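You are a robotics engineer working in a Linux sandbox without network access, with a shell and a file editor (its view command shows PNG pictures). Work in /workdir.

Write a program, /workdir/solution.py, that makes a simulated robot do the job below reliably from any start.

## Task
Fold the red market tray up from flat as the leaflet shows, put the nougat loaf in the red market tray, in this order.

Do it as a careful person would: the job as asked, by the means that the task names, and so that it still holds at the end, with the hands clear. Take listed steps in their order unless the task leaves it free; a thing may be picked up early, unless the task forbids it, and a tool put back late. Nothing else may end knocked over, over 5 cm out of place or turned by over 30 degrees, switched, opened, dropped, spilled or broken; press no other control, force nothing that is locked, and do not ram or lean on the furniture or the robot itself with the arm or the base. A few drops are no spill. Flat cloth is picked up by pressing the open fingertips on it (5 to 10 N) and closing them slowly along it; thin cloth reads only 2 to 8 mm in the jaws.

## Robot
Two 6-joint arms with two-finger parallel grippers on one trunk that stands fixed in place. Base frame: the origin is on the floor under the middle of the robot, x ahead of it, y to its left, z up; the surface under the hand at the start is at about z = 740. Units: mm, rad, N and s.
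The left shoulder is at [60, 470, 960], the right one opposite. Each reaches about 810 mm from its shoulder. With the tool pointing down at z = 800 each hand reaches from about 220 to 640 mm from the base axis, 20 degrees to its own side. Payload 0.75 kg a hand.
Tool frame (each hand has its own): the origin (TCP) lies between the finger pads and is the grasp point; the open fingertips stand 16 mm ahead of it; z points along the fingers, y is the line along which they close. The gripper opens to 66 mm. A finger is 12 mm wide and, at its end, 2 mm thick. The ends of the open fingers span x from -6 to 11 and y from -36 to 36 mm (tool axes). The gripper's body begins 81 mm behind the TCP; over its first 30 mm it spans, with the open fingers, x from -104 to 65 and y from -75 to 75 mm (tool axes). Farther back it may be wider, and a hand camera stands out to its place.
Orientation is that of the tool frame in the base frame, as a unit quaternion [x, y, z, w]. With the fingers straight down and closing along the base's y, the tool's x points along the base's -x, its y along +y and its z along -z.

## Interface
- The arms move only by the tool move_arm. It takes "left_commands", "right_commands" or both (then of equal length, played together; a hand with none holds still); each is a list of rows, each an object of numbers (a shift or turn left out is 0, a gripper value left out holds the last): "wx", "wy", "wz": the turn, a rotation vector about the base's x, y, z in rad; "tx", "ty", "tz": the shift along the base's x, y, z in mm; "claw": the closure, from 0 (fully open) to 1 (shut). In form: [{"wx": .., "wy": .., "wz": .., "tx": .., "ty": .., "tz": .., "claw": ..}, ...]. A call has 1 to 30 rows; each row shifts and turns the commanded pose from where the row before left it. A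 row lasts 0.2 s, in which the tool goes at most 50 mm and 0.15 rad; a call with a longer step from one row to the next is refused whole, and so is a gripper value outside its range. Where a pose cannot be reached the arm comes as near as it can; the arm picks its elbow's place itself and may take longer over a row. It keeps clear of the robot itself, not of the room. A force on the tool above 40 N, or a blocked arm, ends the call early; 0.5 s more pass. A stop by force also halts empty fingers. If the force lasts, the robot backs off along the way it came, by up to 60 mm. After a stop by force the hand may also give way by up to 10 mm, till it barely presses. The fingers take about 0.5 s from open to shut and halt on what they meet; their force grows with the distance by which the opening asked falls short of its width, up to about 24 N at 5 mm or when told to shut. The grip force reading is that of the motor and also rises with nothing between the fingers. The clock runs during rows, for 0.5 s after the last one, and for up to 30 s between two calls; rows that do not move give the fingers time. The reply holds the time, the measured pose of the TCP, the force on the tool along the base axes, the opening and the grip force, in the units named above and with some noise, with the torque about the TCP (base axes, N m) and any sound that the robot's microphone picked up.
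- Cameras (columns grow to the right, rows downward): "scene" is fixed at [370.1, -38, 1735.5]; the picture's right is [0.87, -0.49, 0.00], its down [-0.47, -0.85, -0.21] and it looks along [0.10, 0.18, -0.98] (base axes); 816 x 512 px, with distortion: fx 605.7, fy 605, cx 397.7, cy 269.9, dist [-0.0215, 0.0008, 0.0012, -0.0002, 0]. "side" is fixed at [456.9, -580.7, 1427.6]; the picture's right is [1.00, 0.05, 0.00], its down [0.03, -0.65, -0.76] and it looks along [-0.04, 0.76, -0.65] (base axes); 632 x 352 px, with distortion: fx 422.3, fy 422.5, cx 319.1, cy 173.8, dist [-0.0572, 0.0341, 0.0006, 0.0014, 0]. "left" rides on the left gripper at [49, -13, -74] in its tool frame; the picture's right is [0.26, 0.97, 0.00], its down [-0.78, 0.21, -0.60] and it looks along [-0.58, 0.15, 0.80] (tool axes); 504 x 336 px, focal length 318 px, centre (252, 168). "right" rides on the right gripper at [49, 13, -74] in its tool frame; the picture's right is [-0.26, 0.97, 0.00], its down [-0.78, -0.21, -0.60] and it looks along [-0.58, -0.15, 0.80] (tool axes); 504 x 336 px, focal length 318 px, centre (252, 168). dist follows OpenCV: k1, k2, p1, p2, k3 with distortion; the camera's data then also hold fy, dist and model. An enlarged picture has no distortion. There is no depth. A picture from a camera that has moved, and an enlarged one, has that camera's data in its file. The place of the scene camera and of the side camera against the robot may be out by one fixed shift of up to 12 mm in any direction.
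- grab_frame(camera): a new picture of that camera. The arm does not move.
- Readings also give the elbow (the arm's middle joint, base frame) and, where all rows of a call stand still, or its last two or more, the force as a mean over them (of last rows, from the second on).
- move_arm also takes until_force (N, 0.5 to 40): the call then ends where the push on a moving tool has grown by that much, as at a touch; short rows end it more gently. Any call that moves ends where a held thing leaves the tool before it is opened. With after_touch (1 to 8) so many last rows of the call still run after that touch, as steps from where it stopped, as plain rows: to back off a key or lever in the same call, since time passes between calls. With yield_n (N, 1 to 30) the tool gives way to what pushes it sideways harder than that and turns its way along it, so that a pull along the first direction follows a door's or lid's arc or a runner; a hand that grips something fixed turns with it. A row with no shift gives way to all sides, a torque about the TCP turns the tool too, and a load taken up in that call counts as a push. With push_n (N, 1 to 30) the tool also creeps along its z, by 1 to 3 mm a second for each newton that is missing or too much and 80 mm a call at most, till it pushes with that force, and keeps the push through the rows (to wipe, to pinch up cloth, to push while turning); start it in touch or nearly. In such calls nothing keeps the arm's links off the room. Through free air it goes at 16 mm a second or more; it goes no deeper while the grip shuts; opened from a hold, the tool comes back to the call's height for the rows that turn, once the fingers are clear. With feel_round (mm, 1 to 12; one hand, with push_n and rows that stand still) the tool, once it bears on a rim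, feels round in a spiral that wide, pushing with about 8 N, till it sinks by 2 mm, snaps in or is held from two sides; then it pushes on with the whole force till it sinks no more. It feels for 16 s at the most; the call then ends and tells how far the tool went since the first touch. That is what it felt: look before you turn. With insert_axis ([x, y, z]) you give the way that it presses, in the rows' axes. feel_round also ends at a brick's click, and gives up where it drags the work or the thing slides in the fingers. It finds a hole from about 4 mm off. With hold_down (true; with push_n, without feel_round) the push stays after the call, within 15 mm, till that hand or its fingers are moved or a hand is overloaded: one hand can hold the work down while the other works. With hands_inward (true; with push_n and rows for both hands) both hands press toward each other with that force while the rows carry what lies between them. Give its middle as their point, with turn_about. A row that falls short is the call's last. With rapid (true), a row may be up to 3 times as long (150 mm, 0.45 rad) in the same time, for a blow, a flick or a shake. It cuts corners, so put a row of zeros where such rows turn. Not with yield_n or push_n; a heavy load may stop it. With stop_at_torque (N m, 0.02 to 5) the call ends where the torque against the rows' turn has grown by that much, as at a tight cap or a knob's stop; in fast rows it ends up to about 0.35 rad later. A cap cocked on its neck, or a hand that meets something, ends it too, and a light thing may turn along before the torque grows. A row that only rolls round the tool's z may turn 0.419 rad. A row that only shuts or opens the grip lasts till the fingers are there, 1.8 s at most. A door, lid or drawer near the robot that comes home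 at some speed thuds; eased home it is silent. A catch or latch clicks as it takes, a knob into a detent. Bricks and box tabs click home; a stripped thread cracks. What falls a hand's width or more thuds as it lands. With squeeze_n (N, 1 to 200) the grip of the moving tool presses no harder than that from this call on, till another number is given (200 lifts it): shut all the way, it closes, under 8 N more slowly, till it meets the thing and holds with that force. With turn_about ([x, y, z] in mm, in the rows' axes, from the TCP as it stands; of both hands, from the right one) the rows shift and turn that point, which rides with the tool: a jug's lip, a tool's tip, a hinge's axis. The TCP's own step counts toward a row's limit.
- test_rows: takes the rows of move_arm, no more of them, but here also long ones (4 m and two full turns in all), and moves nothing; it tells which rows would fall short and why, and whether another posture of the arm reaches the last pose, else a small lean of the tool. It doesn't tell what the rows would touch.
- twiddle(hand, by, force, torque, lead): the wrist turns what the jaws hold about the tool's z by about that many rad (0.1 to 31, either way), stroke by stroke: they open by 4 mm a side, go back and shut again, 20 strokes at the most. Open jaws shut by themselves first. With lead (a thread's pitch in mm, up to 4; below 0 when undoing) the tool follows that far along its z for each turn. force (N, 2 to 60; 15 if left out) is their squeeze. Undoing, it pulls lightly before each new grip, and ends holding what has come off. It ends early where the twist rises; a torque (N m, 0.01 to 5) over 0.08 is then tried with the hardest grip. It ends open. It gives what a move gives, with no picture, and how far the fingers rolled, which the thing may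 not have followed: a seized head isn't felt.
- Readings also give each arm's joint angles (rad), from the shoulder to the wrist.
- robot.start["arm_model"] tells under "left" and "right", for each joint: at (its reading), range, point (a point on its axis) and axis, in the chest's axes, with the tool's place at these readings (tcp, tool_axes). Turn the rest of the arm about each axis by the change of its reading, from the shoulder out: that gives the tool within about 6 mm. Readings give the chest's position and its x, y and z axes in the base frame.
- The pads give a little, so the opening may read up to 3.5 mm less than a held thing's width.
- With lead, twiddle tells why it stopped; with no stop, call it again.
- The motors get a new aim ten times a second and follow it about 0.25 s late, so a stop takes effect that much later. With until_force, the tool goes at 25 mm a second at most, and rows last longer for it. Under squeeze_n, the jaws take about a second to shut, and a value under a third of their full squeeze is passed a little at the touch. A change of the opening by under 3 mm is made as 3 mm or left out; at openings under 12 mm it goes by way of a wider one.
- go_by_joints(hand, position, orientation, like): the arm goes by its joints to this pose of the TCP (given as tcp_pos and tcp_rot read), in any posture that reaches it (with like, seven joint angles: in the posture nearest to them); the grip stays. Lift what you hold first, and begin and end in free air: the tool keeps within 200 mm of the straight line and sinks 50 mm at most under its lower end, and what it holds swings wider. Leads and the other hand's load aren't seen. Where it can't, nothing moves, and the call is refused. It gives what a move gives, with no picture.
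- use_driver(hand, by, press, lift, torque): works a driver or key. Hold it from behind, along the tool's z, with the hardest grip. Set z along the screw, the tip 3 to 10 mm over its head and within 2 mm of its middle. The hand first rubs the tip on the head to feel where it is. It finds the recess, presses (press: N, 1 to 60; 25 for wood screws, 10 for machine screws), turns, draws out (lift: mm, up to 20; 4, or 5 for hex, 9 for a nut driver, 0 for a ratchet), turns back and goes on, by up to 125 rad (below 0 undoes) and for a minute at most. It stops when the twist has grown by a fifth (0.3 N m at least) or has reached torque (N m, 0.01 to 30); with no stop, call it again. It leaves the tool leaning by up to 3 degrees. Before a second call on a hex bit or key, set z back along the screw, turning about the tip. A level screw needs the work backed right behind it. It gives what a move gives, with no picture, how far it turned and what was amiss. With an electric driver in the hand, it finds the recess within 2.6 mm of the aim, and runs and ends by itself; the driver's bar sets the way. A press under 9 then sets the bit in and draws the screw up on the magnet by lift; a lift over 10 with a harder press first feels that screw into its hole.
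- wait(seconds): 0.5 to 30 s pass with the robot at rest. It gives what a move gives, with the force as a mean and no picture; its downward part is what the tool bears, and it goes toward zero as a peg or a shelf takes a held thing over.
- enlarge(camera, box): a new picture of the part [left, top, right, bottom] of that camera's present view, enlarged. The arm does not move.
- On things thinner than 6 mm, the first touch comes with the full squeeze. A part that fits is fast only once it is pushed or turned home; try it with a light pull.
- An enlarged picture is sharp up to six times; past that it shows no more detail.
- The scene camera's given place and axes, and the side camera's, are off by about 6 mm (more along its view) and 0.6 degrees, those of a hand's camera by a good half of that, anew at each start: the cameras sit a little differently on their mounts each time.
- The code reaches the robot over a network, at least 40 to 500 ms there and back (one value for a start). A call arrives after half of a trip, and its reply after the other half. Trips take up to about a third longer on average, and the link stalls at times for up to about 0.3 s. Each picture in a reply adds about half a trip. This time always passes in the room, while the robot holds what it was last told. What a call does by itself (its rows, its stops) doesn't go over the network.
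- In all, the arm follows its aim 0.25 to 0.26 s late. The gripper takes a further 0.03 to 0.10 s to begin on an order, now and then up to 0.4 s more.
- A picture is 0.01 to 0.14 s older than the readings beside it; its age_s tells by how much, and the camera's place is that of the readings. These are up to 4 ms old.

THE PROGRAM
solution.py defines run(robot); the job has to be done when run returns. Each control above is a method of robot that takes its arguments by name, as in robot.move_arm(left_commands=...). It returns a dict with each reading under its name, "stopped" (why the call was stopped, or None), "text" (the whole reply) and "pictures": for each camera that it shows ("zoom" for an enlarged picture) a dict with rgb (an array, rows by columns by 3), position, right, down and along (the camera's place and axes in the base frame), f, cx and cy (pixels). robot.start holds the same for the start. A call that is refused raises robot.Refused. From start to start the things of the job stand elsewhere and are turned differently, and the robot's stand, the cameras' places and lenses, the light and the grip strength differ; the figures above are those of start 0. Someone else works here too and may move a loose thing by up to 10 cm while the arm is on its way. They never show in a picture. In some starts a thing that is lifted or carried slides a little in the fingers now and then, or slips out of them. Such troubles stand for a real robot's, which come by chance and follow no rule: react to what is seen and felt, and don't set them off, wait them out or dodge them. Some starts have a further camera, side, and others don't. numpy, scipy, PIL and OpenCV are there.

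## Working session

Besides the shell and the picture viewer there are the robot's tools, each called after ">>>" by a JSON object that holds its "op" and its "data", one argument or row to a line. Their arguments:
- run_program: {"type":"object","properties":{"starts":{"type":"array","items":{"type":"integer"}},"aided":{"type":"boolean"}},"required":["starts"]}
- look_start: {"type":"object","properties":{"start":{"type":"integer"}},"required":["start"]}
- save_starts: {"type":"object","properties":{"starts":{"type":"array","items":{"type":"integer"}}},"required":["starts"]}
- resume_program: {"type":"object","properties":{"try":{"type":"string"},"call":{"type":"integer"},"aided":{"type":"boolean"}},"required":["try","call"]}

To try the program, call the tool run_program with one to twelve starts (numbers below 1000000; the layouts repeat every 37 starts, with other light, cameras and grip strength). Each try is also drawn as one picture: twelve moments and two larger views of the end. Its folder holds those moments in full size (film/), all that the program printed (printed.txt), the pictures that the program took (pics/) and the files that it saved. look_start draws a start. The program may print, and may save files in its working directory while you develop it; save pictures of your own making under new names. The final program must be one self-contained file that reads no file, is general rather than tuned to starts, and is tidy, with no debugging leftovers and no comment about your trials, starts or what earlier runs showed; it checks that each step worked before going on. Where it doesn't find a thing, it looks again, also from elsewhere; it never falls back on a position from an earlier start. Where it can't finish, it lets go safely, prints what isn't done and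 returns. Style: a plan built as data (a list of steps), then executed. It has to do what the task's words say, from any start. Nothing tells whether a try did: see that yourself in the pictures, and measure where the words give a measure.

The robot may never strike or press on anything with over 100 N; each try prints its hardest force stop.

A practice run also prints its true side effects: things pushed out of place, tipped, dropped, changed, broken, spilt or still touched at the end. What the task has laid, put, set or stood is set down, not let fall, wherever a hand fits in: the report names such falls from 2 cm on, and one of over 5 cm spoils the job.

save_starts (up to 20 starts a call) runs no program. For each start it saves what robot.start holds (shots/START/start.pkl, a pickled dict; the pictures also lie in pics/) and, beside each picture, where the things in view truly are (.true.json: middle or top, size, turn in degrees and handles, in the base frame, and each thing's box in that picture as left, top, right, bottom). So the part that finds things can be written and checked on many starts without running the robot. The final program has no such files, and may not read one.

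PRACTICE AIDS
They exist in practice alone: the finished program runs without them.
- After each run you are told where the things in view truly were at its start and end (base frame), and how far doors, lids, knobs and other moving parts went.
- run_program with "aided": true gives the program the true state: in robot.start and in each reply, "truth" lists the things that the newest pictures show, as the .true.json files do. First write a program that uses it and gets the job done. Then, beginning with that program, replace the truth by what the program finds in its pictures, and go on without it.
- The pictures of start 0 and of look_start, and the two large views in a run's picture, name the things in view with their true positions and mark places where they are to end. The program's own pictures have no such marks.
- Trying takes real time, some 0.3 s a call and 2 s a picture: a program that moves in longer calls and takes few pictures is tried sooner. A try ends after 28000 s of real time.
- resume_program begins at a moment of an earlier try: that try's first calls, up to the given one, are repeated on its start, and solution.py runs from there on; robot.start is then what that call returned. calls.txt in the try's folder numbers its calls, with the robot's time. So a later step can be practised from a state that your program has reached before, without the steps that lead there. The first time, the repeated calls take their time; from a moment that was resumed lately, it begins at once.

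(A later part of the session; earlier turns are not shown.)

View /workdir/dev/s0.png

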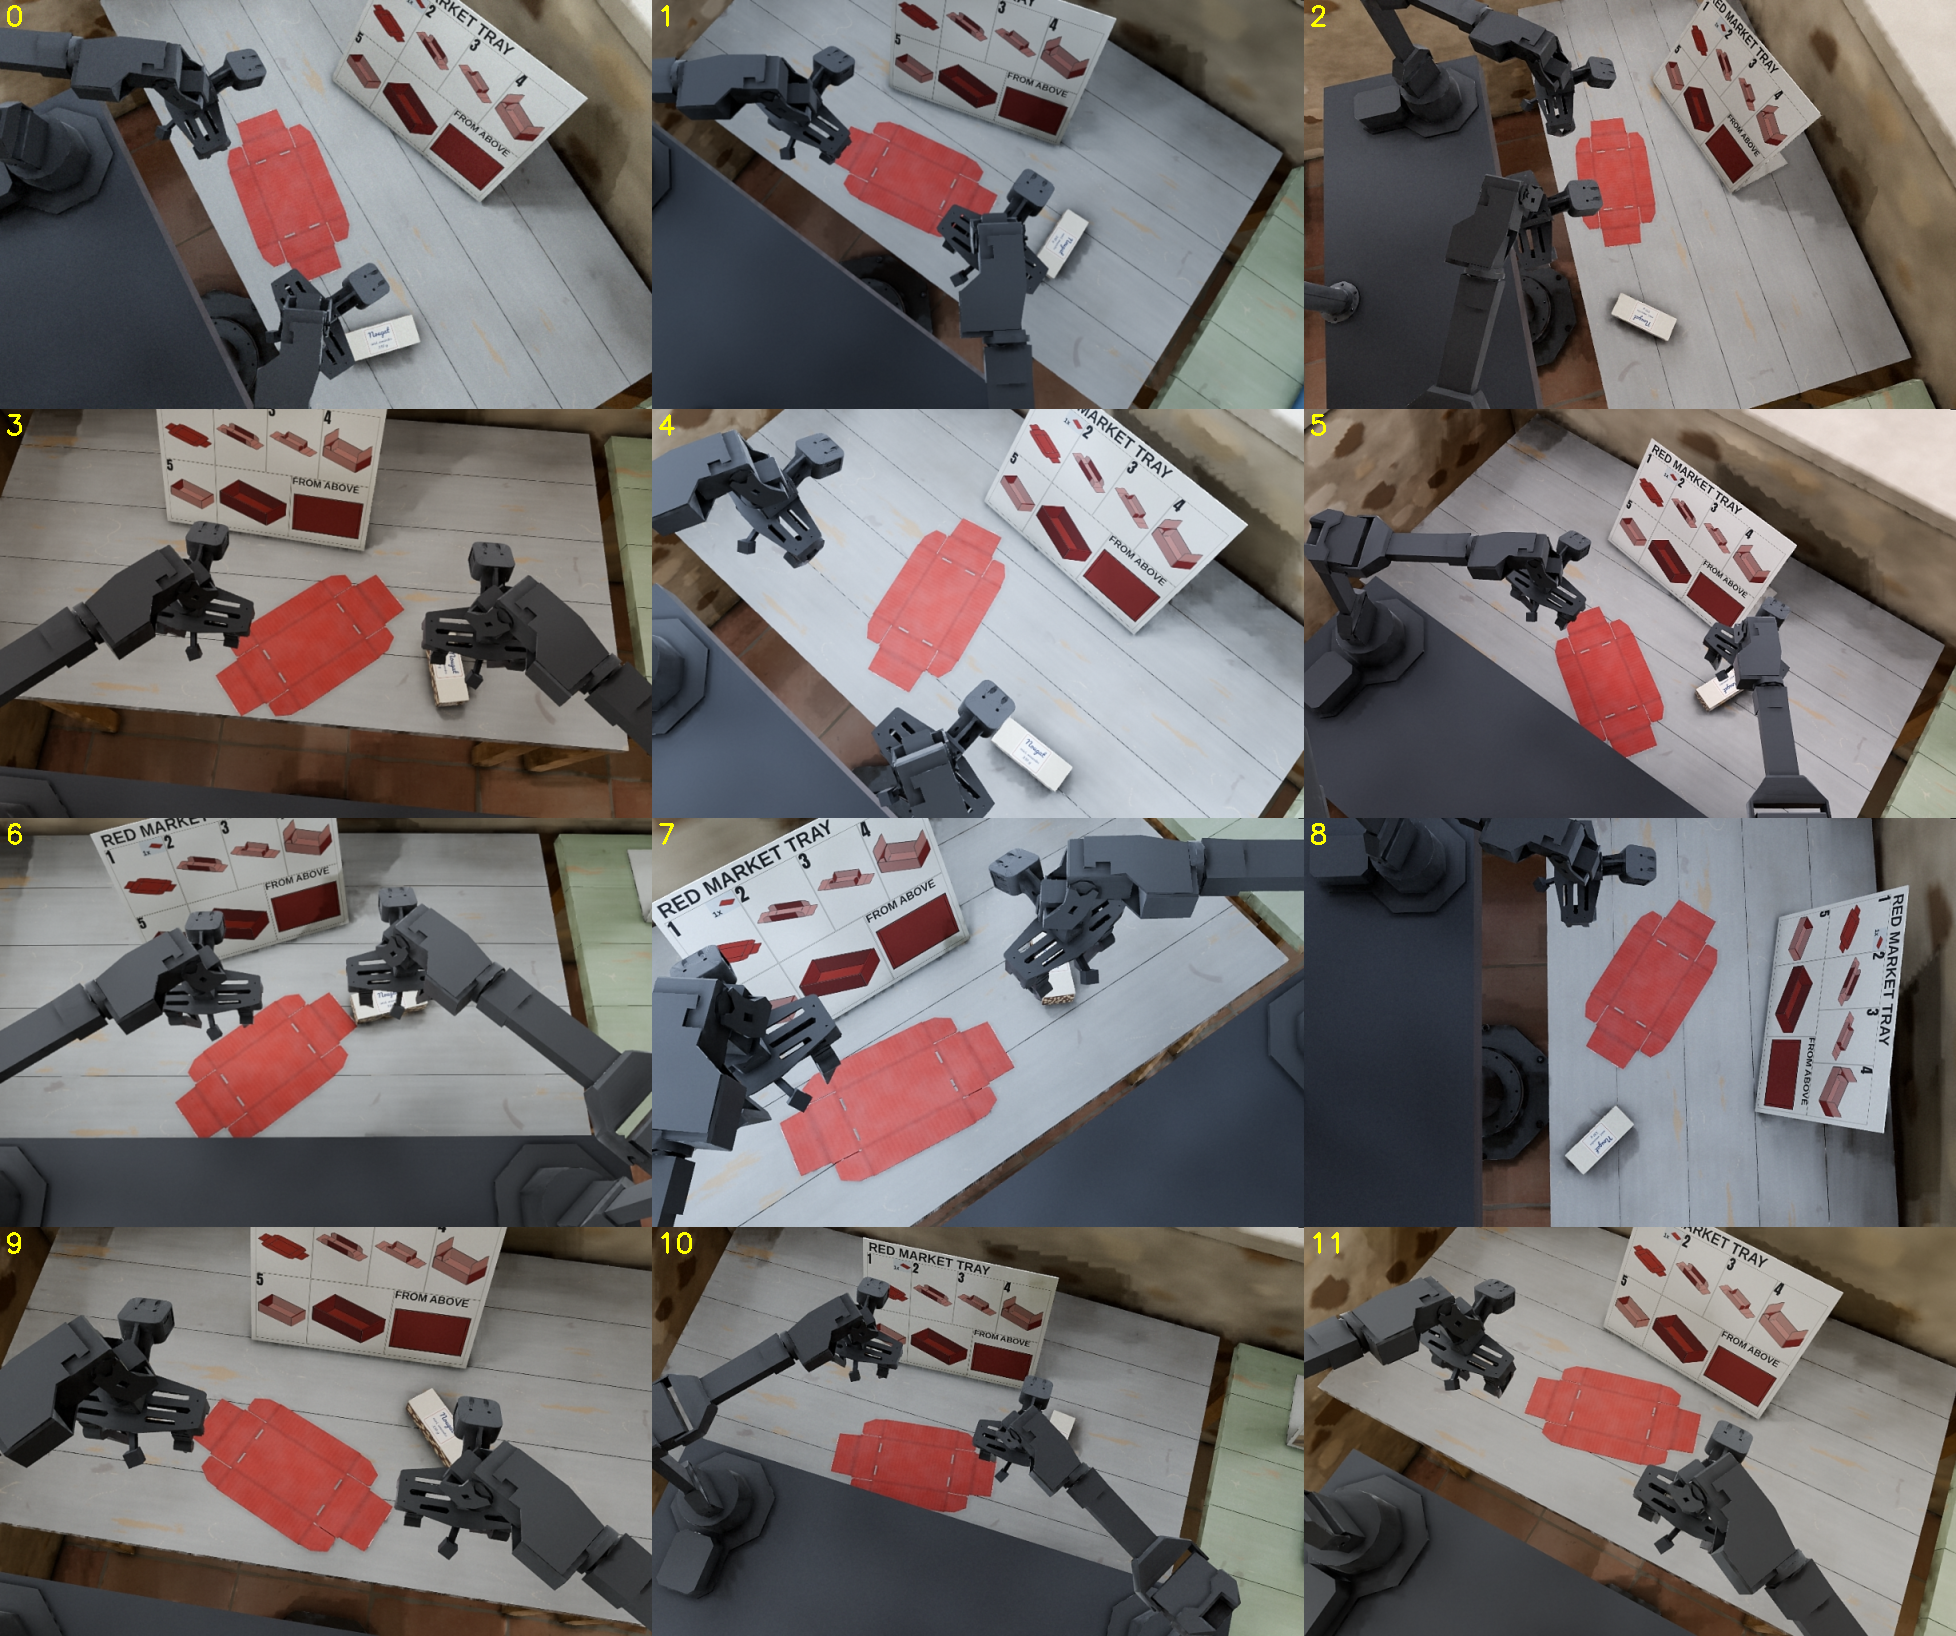

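View /workdir/dev/s1.png

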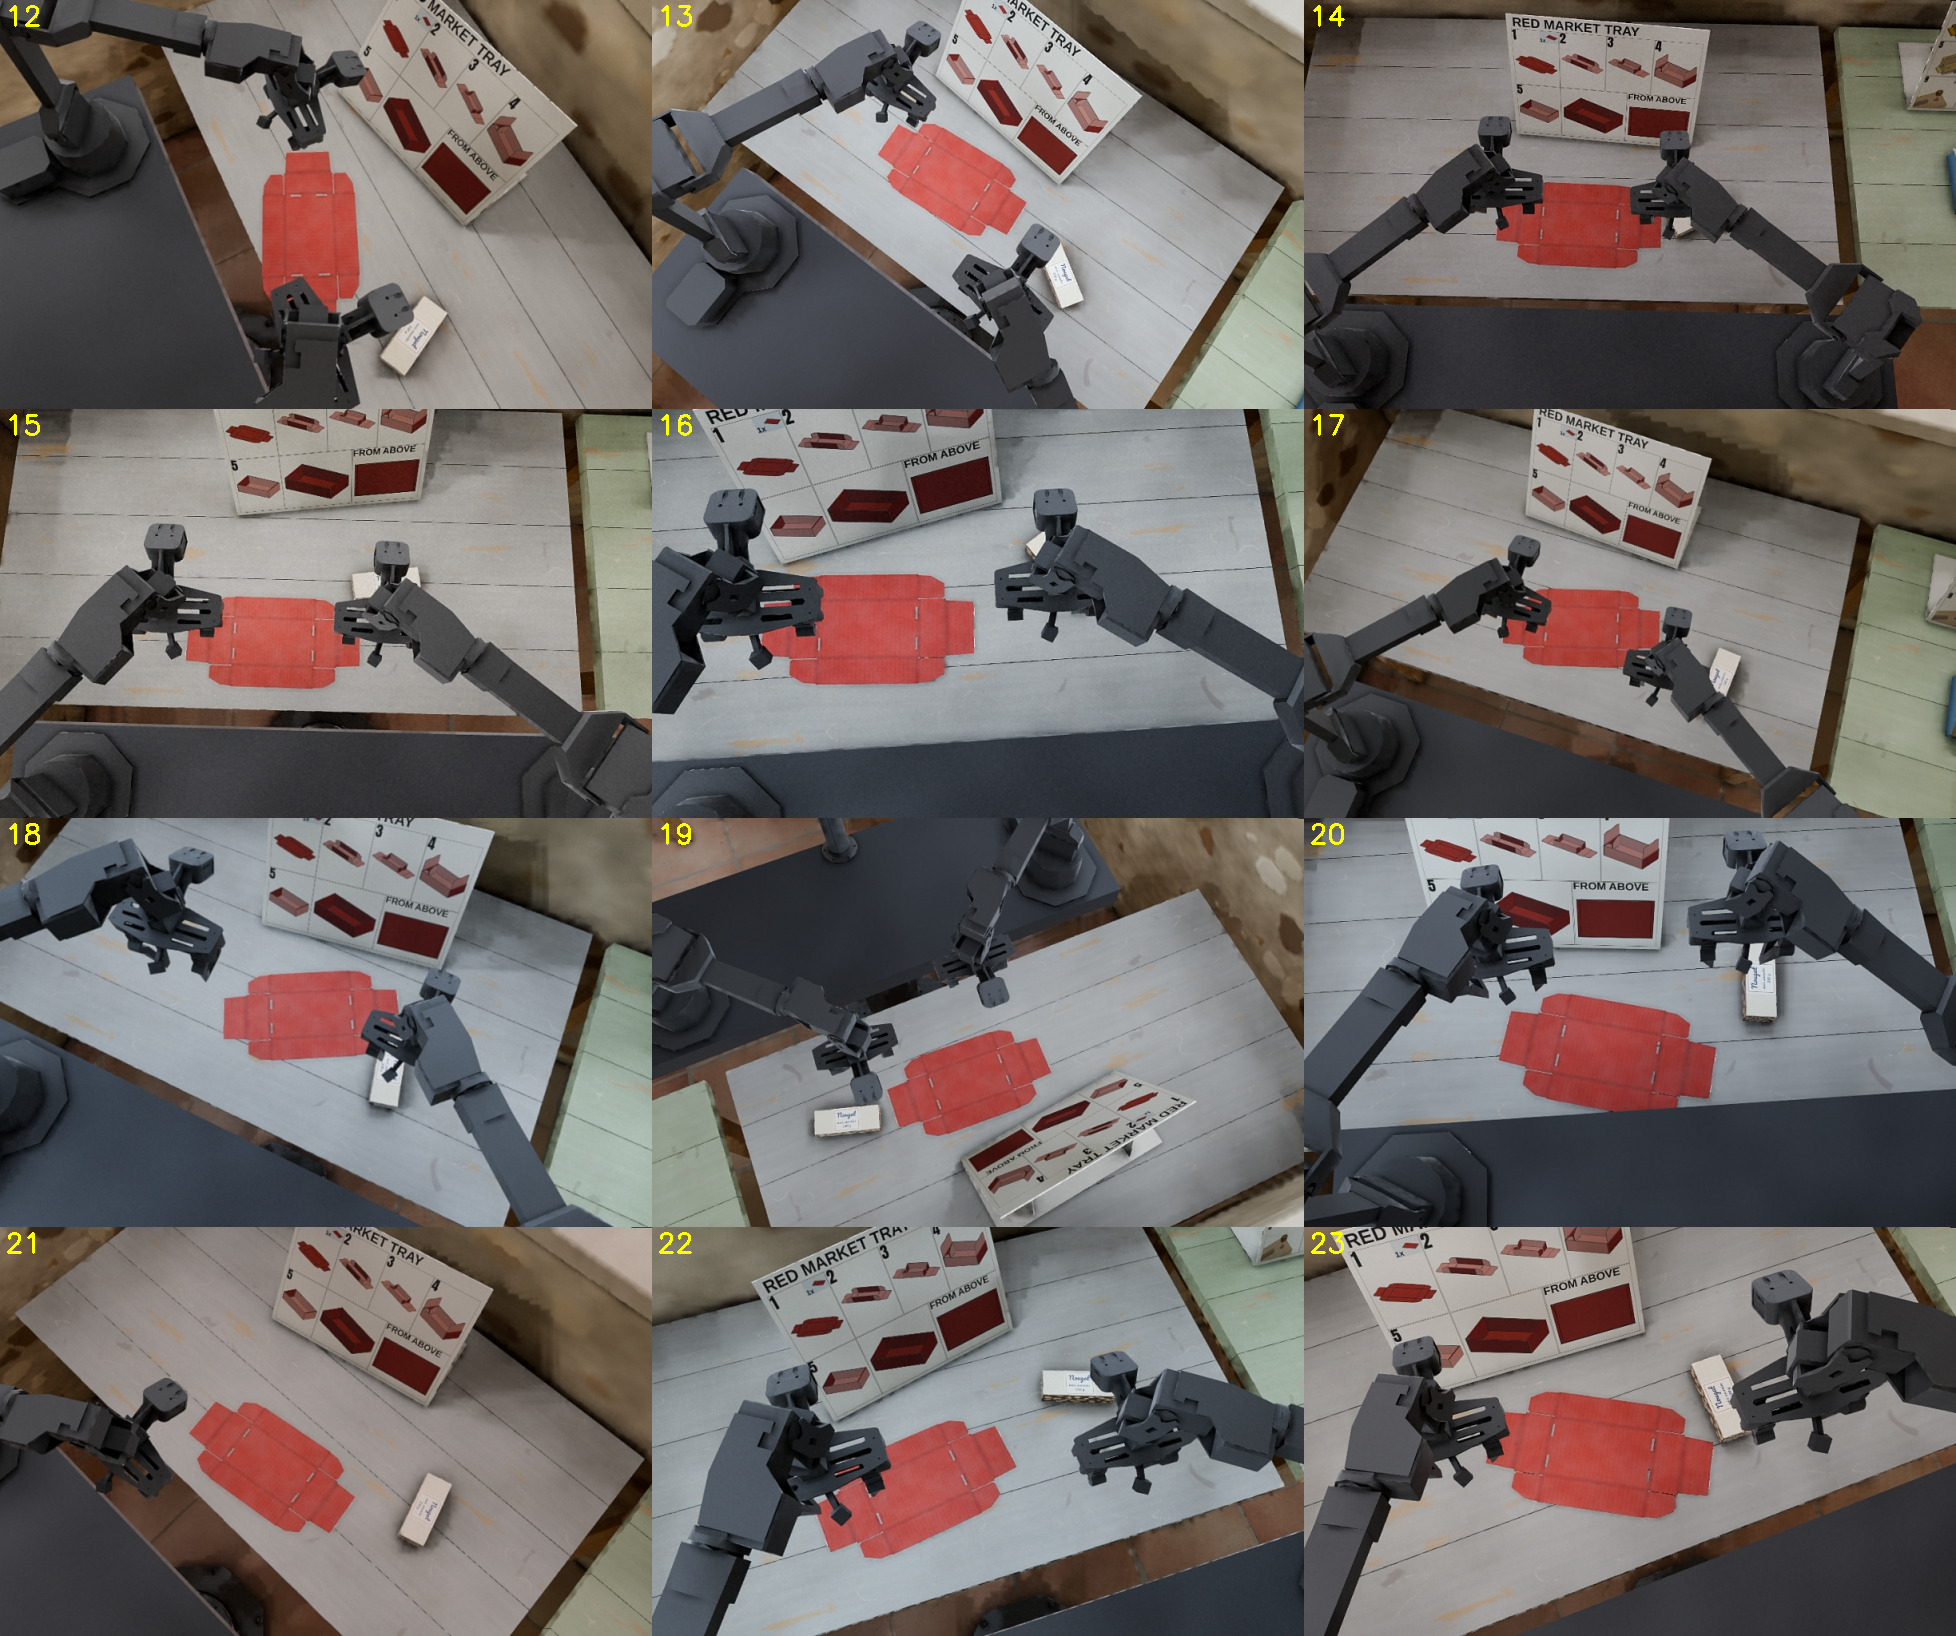

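View /workdir/dev/s2.png

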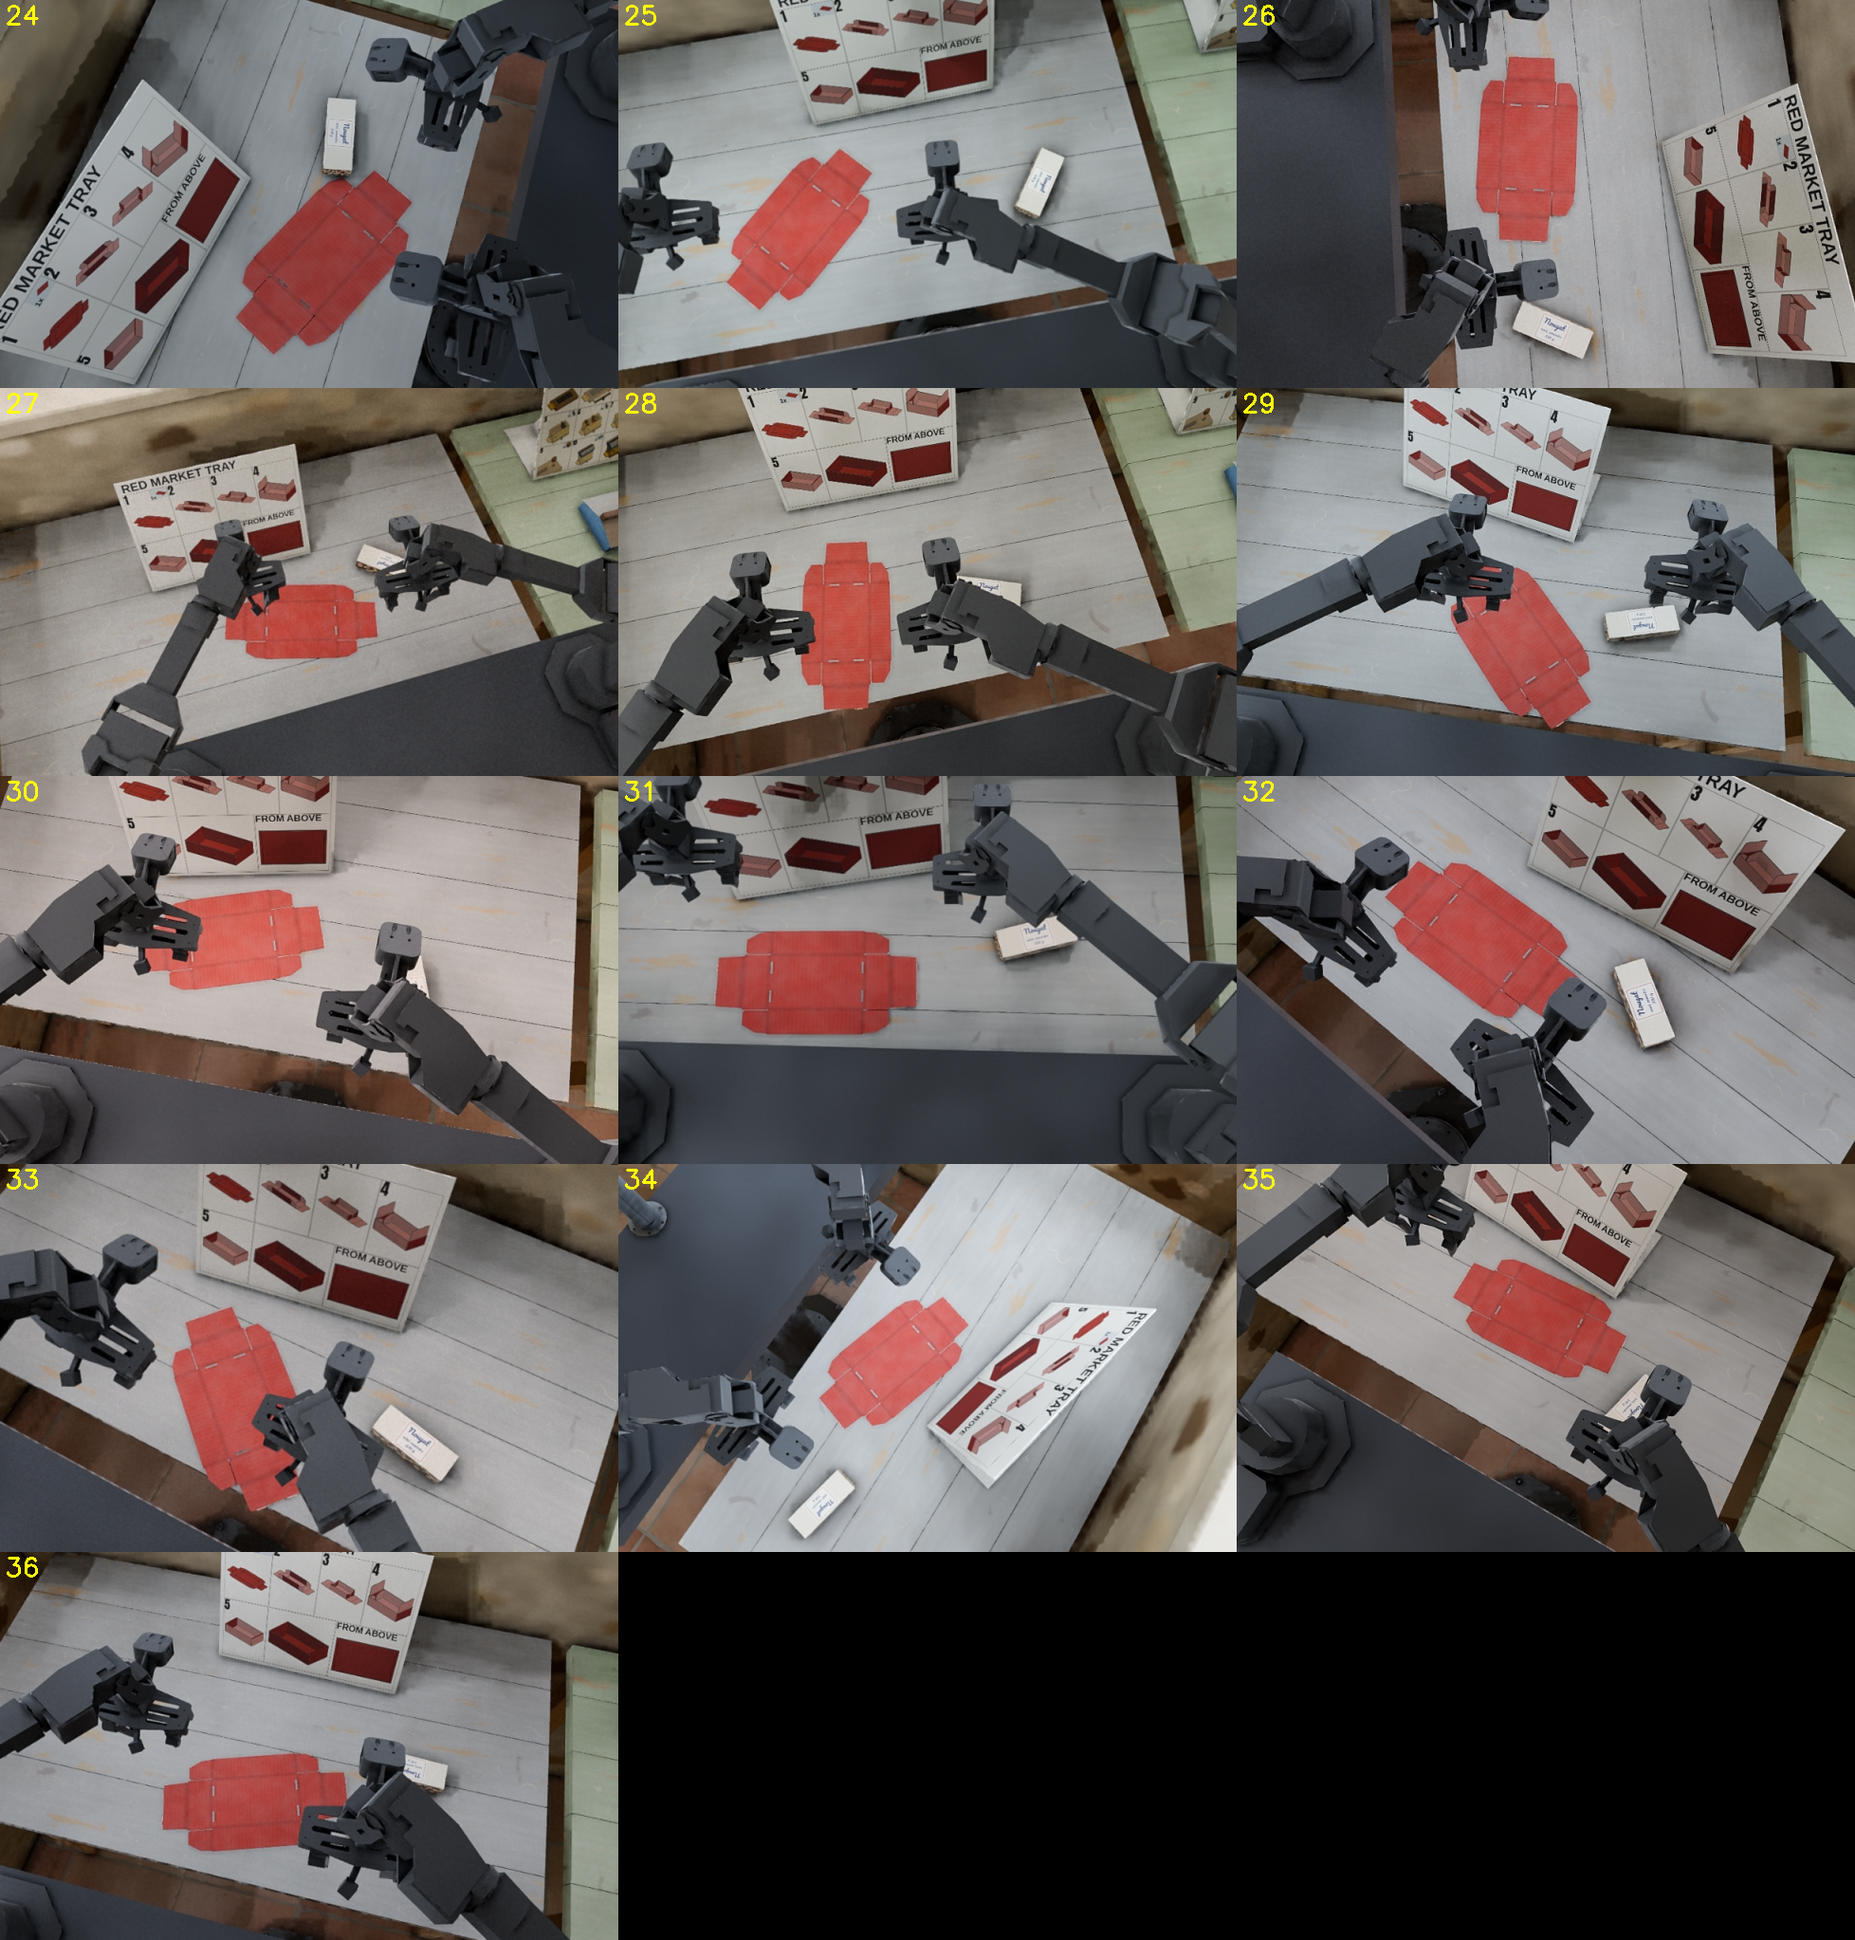

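```bash
cd /workdir; cat > solution.py <<'E'
import numpy as np
from PIL import Image
def run(robot):
    print(robot.start.get('truth'))
    print([m for m in dir(robot) if not m.startswith('_')])
    z=[dict(ty=30,tz=10)]*5
    r=robot.move_arm(left_commands=[dict(ty=30,tz=10,tx=-10)]*5,right_commands=[dict(ty=-30,tz=10,tx=-10)]*5)
    print(r['text']); print(r.keys()); print(r['pictures'].keys())
    robot.grab_frame(camera='scene')
    for b in ([240,0,520,175],[250,10,390,100],[370,10,510,100],[250,80,390,170],[370,80,510,170],[220,200,470,356],[220,220,340,320]):
        r=robot.enlarge(camera='scene',box=b)
        print(r['text']); print({k:(v.shape if hasattr(v,'shape') and v.ndim>1 else v) for k,v in r['pictures']['zoom'].items()})
E
```

```text
(no output)
```

>>> {"op": "run_program", "data": {
  "starts": [14],
  "aided": true
}}

```text
start 14: the program ran to its end; ended at 3 s after 9 calls; force stops 0; side effects: none; picture: runs/003_start14/film.png
truly, at the start (base frame, mm): red market tray middle [383.0, 44.0, 741.0], turned 89.0 degrees; nougat loaf middle [412.0, -231.0, 757.0], turned 118.0 degrees; red market tray inside top [379.0, 44.0, 742.0], turned 89.0 degrees; red market tray left inner wall middle [379.0, -121.0, 741.0], turned to -0.0 degrees (shut 90.0, open 0.0); red market tray left wall top middle [379.0, -96.0, 741.0], turned to -0.0 degrees (shut 90.0, open 0.0); red market tray left back ear middle [306.0, -64.0, 741.0], turned to 0.0 degrees (shut 90.0, open 0.0); red market tray left outer wall middle [380.0, -70.0, 741.0], turned to 0.0 degrees (shut 90.0, open 0.0); red market tray left front ear middle [454.0, -68.0, 741.0], turned to -0.0 degrees (shut 90.0, open 0.0); red market tray right back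 ear middle [312.0, 157.0, 741.0], turned to 0.0 degrees (shut 90.0, open 0.0); red market tray right outer wall middle [386.0, 159.0, 741.0], turned to 0.0 degrees (shut 90.0, open 0.0); red market tray right wall top middle [386.0, 185.0, 741.0], turned to -0.0 degrees (shut 90.0, open 0.0); red market tray right inner wall middle [387.0, 210.0, 741.0], turned to -0.0 degrees (shut 90.0, open 0.0); red market tray back wall middle [307.0, 46.0, 741.0], turned to -0.0 degrees (shut 90.0, open 0.0); red market tray right front ear middle [459.0, 153.0, 741.0], turned to 0.0 degrees (shut 90.0, open 0.0); red market tray front wall middle [458.0, 43.0, 741.0], turned to -0.0 degrees (shut 90.0, open 0.0); leaflet middle [686.0, -11.0, 873.0], turned -94.0 degrees
truly, at the end (base frame, mm): red market tray middle [383.0, 44.0, 741.0], turned 89.0 degrees; nougat loaf middle [412.0, -231.0, 757.0], turned 118.0 degrees; red market tray inside top [379.0, 44.0, 742.0], turned 89.0 degrees; red market tray left inner wall middle [379.0, -121.0, 741.0], turned to -0.0 degrees (shut 90.0, open 0.0); red market tray left wall top middle [379.0, -96.0, 741.0], turned to -0.0 degrees (shut 90.0, open 0.0); red market tray right inner wall middle [387.0, 210.0, 741.0], turned to -0.0 degrees (shut 90.0, open 0.0); red market tray right back ear middle [312.0, 157.0, 741.0], turned to 0.0 degrees (shut 90.0, open 0.0); red market tray left back ear middle [306.0, -64.0, 741.0], turned to 0.0 degrees (shut 90.0, open 0.0); red market tray right wall top middle [386.0, 185.0, 741.0], turned to -0.0 degrees (shut 90.0, open 0.0); red market tray left outer wall middle [380.0, -70.0, 741.0], turned to 0.0 degrees (shut 90.0, open 0.0); red market tray right outer wall middle [386.0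, 159.0, 741.0], turned to 0.0 degrees (shut 90.0, open 0.0); red market tray left front ear middle [454.0, -68.0, 741.0], turned to -0.0 degrees (shut 90.0, open 0.0); red market tray right front ear middle [459.0, 153.0, 741.0], turned to 0.0 degrees (shut 90.0, open 0.0)
truly, parts that move: red market tray left inner wall turns from 90 (shut) to 0 (open) degrees: -0 at the start, -0 to -0 on the way, -0 at the end; red market tray left wall top turns from 90 (shut) to 0 (open) degrees: -0 at the start, -0 to -0 on the way, -0 at the end; red market tray left back ear turns from 90 (shut) to 0 (open) degrees: 0 at the start, 0 to 0 on the way, 0 at the end; red market tray left outer wall turns from 90 (shut) to 0 (open) degrees: 0 at the start, 0 to 0 on the way, 0 at the end; red market tray left front ear turns from 90 (shut) to 0 (open) degrees: -0 at the start, -0 to -0 on the way, -0 at the end; red market tray right back ear turns from 90 (shut) to 0 (open) degrees: 0 at the start, 0 to 0 on the way, 0 at the end; red market tray right outer wall turns from 90 (shut) to 0 (open) degrees: 0 at the start, 0 to 0 on the way, 0 at the end; red market tray right wall top turns from 90 (shut) to 0 (open) degrees: -0 at the start, -0 to -0 on the way, -0 at the end
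'left_gripper_force', 'left_joint angles', 'left_elbow', 'right_tcp_pos', 'right_tcp_rot', 'right_ft_force', 'right_moment', 'right_grip_width', 'right_gripper_force', 'right_joint angles', 'right_elbow', "left joints allow a turn about the tool's z of", "right joints allow a turn about the tool's z of", 'chest position', 'chest axes', 'truth', 'pictures'])
dict_keys([])
2.89 times; it has an f, cx and cy of its own
{'position': array([  48.7,  -58.5, 1993. ]), 'right': array([ 0.0249, -0.9997,  0.    ]), 'down': array([-0.9583, -0.0239, -0.2846]), 'along': array([ 0.2845,  0.0071, -0.9586]), 'f': 2029.3, 'cx': 459.1, 'cy': 784.3, 'age_s': 0.099, 'rgb': (510, 816, 3)}
5.60 times; it has an f, cx and cy of its own
{'position': array([  48.7,  -58.5, 1993. ]), 'right': array([ 0.0249, -0.9997,  0.    ]), 'down': array([-0.9583, -0.0239, -0.2846]), 'along': array([ 0.2845,  0.0071, -0.9586]), 'f': 3934.8, 'cx': 844.7, 'cy': 1463.8, 'age_s': 0.086, 'rgb': (510, 816, 3)}
5.60 times; it has an f, cx and cy of its own
{'position': array([  48.7,  -58.5, 1993. ]), 'right': array([ 0.0249, -0.9997,  0.    ]), 'down': array([-0.9583, -0.0239, -0.2846]), 'along': array([ 0.2845,  0.0071, -0.9586]), 'f': 3938.5, 'cx': 169.7, 'cy': 1464.7, 'age_s': 0.087, 'rgb': (510, 816, 3)}
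5.62 times; it has an f, cx and cy of its own
{'position': array([  48.7,  -58.5, 1993. ]), 'right': array([ 0.0249, -0.9997,  0.    ]), 'down': array([-0.9583, -0.0239, -0.2846]), 'along': array([ 0.2845,  0.0071, -0.9586]), 'f': 3953.4, 'cx': 845.9, 'cy': 1072.8, 'age_s': 0.074, 'rgb': (510, 816, 3)}
5.63 times; it has an f, cx and cy of its own
{'position': array([  48.7,  -58.5, 1993. ]), 'right': array([ 0.0249, -0.9997,  0.    ]), 'down': array([-0.9583, -0.0239, -0.2846]), 'along': array([ 0.2845,  0.0071, -0.9586]), 'f': 3957.0, 'cx': 169.0, 'cy': 1073.4, 'age_s': 0.085, 'rgb': (510, 816, 3)}
3.26 times; it has an f, cx and cy of its own
{'position': array([  48.7,  -58.5, 1993. ]), 'right': array([ 0.0249, -0.9997,  0.    ]), 'down': array([-0.9583, -0.0239, -0.2846]), 'along': array([ 0.2845,  0.0071, -0.9586]), 'f': 2291.5, 'cx': 579.9, 'cy': 228.7, 'age_s': 0.096, 'rgb': (510, 816, 3)}
5.09 times; it has an f, cx and cy of its own
{'position': array([  48.7,  -58.5, 1993. ]), 'right': array([ 0.0249, -0.9997,  0.    ]), 'down': array([-0.9583, -0.0239, -0.2846]), 'along': array([ 0.2845,  0.0071, -0.9586]), 'f': 3578.6, 'cx': 1007.6, 'cy': 254.7, 'age_s': 0.073, 'rgb': (510, 816, 3)}
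```

```bash
cd /workdir; ls -R runs | head -60; head -c 7000 runs/003_start14/printed.txt | tail -c 3000; cat runs/003_start14/calls.txt
```

```text
runs:
003_start14

runs/003_start14:
calls.txt
film
film.png
pics
printed.txt
solution.py

runs/003_start14/film:
00_0s.png
01_0s.png
02_0s.png
03_2s.png
04_2s.png
05_2s.png
06_2s.png
07_2s.png
08_2s.png
09_3s.png
10_3s.png
11_3s.png

runs/003_start14/pics:
000_left.json
000_left.png
000_right.json
000_right.png
000_scene.json
000_scene.png
000_side.json
000_side.png
002_scene.json
002_scene.png
003_zoom.json
003_zoom.png
004_zoom.json
004_zoom.png
005_zoom.json
005_zoom.png
006_zoom.json
006_zoom.png
007_zoom.json
007_zoom.png
008_zoom.json
008_zoom.png
009_zoom.json
009_zoom.png
ght_grip_width: 66.0
right_gripper_force: 0.0
right_joint angles: [0.693, -0.253, 0.0, 1.798, 0.003, 1.606, 0.689]
right_elbow: [47.0, -480.9, 1264.9]
left joints allow a turn about the tool's z of: [3.665, -2.269]
right joints allow a turn about the tool's z of: [2.269, -3.665]
chest position: [0.1, -0.0, 960.0]
chest axes: [[1.0, 0.0, 0.0], [0.0, 1.0, 0.0], [0.0, 0.0, 1.0]]
dict_keys(['stopped', 'text', 'time', 'left_tcp_pos', 'left_tcp_rot', 'left_ft_force', 'left_moment', 'left_grip_width', 'left_gripper_force', 'left_joint angles', 'left_elbow', 'right_tcp_pos', 'right_tcp_rot', 'right_ft_force', 'right_moment', 'right_grip_width', 'right_gripper_force', 'right_joint angles', 'right_elbow', "left joints allow a turn about the tool's z of", "right joints allow a turn about the tool's z of", 'chest position', 'chest axes', 'truth', 'pictures'])
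dict_keys([])
2.89 times; it has an f, cx and cy of its own
{'position': array([  48.7,  -58.5, 1993. ]), 'right': array([ 0.0249, -0.9997,  0.    ]), 'down': array([-0.9583, -0.0239, -0.2846]), 'along': array([ 0.2845,  0.0071, -0.9586]), 'f': 2029.3, 'cx': 459.1, 'cy': 784.3, 'age_s': 0.099, 'rgb': (510, 816, 3)}
5.60 times; it has an f, cx and cy of its own
{'position': array([  48.7,  -58.5, 1993. ]), 'right': array([ 0.0249, -0.9997,  0.    ]), 'down': array([-0.9583, -0.0239, -0.2846]), 'along': array([ 0.2845,  0.0071, -0.9586]), 'f': 3934.8, 'cx': 844.7, 'cy': 1463.8, 'age_s': 0.086, 'rgb': (510, 816, 3)}
5.60 times; it has an f, cx and cy of its own
{'position': array([  48.7,  -58.5, 1993. ]), 'right': array([ 0.0249, -0.9997,  0.    ]), 'down': array([-0.9583, -0.0239, -0.2846]), 'along': array([ 0.2845,  0.0071, -0.9586]), 'f': 3938.5, 'cx': 169.7, 'cy': 1464.7, 'age_s': 0.087, 'rgb': (510, 816, 3)}
5.62 times; it has an f, cx and cy of its own
{'position': array([  48.7,  -58.5, 1993. ]), 'right': array([ 0.0249, -0.9997,  0.    ]), 'down': array([-0.9583, -0.0239, -0.2846]), 'along': array([ 0.2845,  0.0071, -0.9586]), 'f': 3953.4, 'cx': 845.9, 'cy': 1072.8, 'age_s': 0.074, 'rgb': (510, 816, 3)}
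5.63 times; it has an f, cx and cy of its own
{'position': array([  48.7,  -58.5, 1993. ]), 'right': array([ 0.0249, -0.9997,  0.    ]), 'down': array([-0.9583, -0.0239, -0.2846]), 'along': array([ 0.2845,  0.0071, -0.9586]), 'f': 3957.0, 'cx': 169.0, 'cy': 1073.4, 'age_s': 0.085, 'rgb': (510, 816, 3)}
3.26 times; it has an f, cx and cy of its own
{'position': array([  48.7,  -58.5, 1993. ]), 'right': array([ 0.0249, -0.9997,  0.    ]), 'down': array([-0.9583, -0.0239, -0.2846]), 'along': array([ 0.2845,  0.0071, -0.9586]), 'f': 2291.5, 'cx': 579.9, 'cy': 228.7, 'age_s': 0.096, 'rgb': (510, 816, 3)}
5.09 times; it has an f, cx and cy of its own
{'position': array([  48.7,  -58.5, 1993. ]), 'right': array([ 0.0249, -0.9997,  0.    ]), 'down': array([-0.9583, -0.0239, -0.2846]), 'along': array([ 0.2845,  0.0071, -0.9586]), 'f': 3578.6, 'cx': 1007.6, 'cy': 254.7, 'age_s': 0.073, 'rgb': (510, 816, 3)}
1 1.6 s move_arm
2 1.8 s grab_frame
3 2.0 s enlarge
4 2.2 s enlarge
5 2.4 s enlarge
6 2.6 s enlarge
7 2.8 s enlarge
8 3.0 s enlarge
9 3.3 s enlarge
```

View /workdir/runs/003_start14/pics/003_zoom.png

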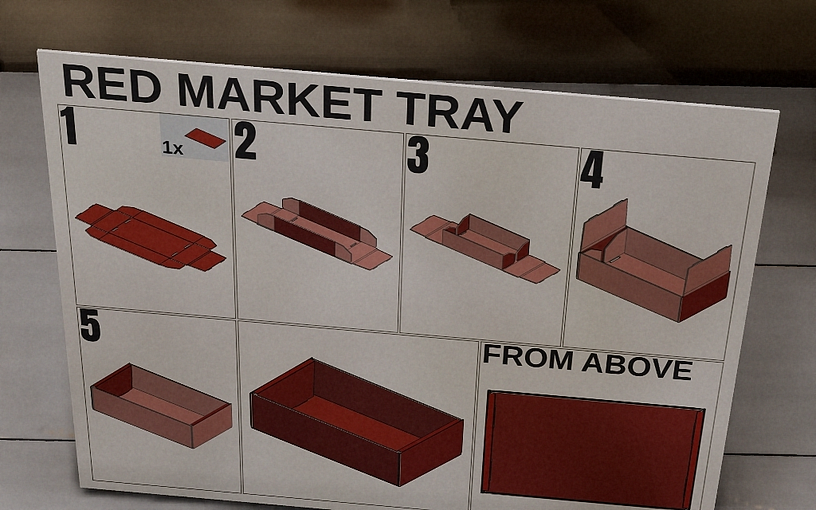

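```bash
cd /workdir/runs/003_start14/pics; python3 -c "
from PIL import Image; import numpy as np
a=[np.array(Image.open(f'00{i}_zoom.png').convert('RGB')) for i in (4,5,6,7)]
Image.fromarray(np.vstack([np.hstack(a[:2]),np.hstack(a[2:])])).save('/workdir/dev/a.png')"
```

```text
(no output)
```

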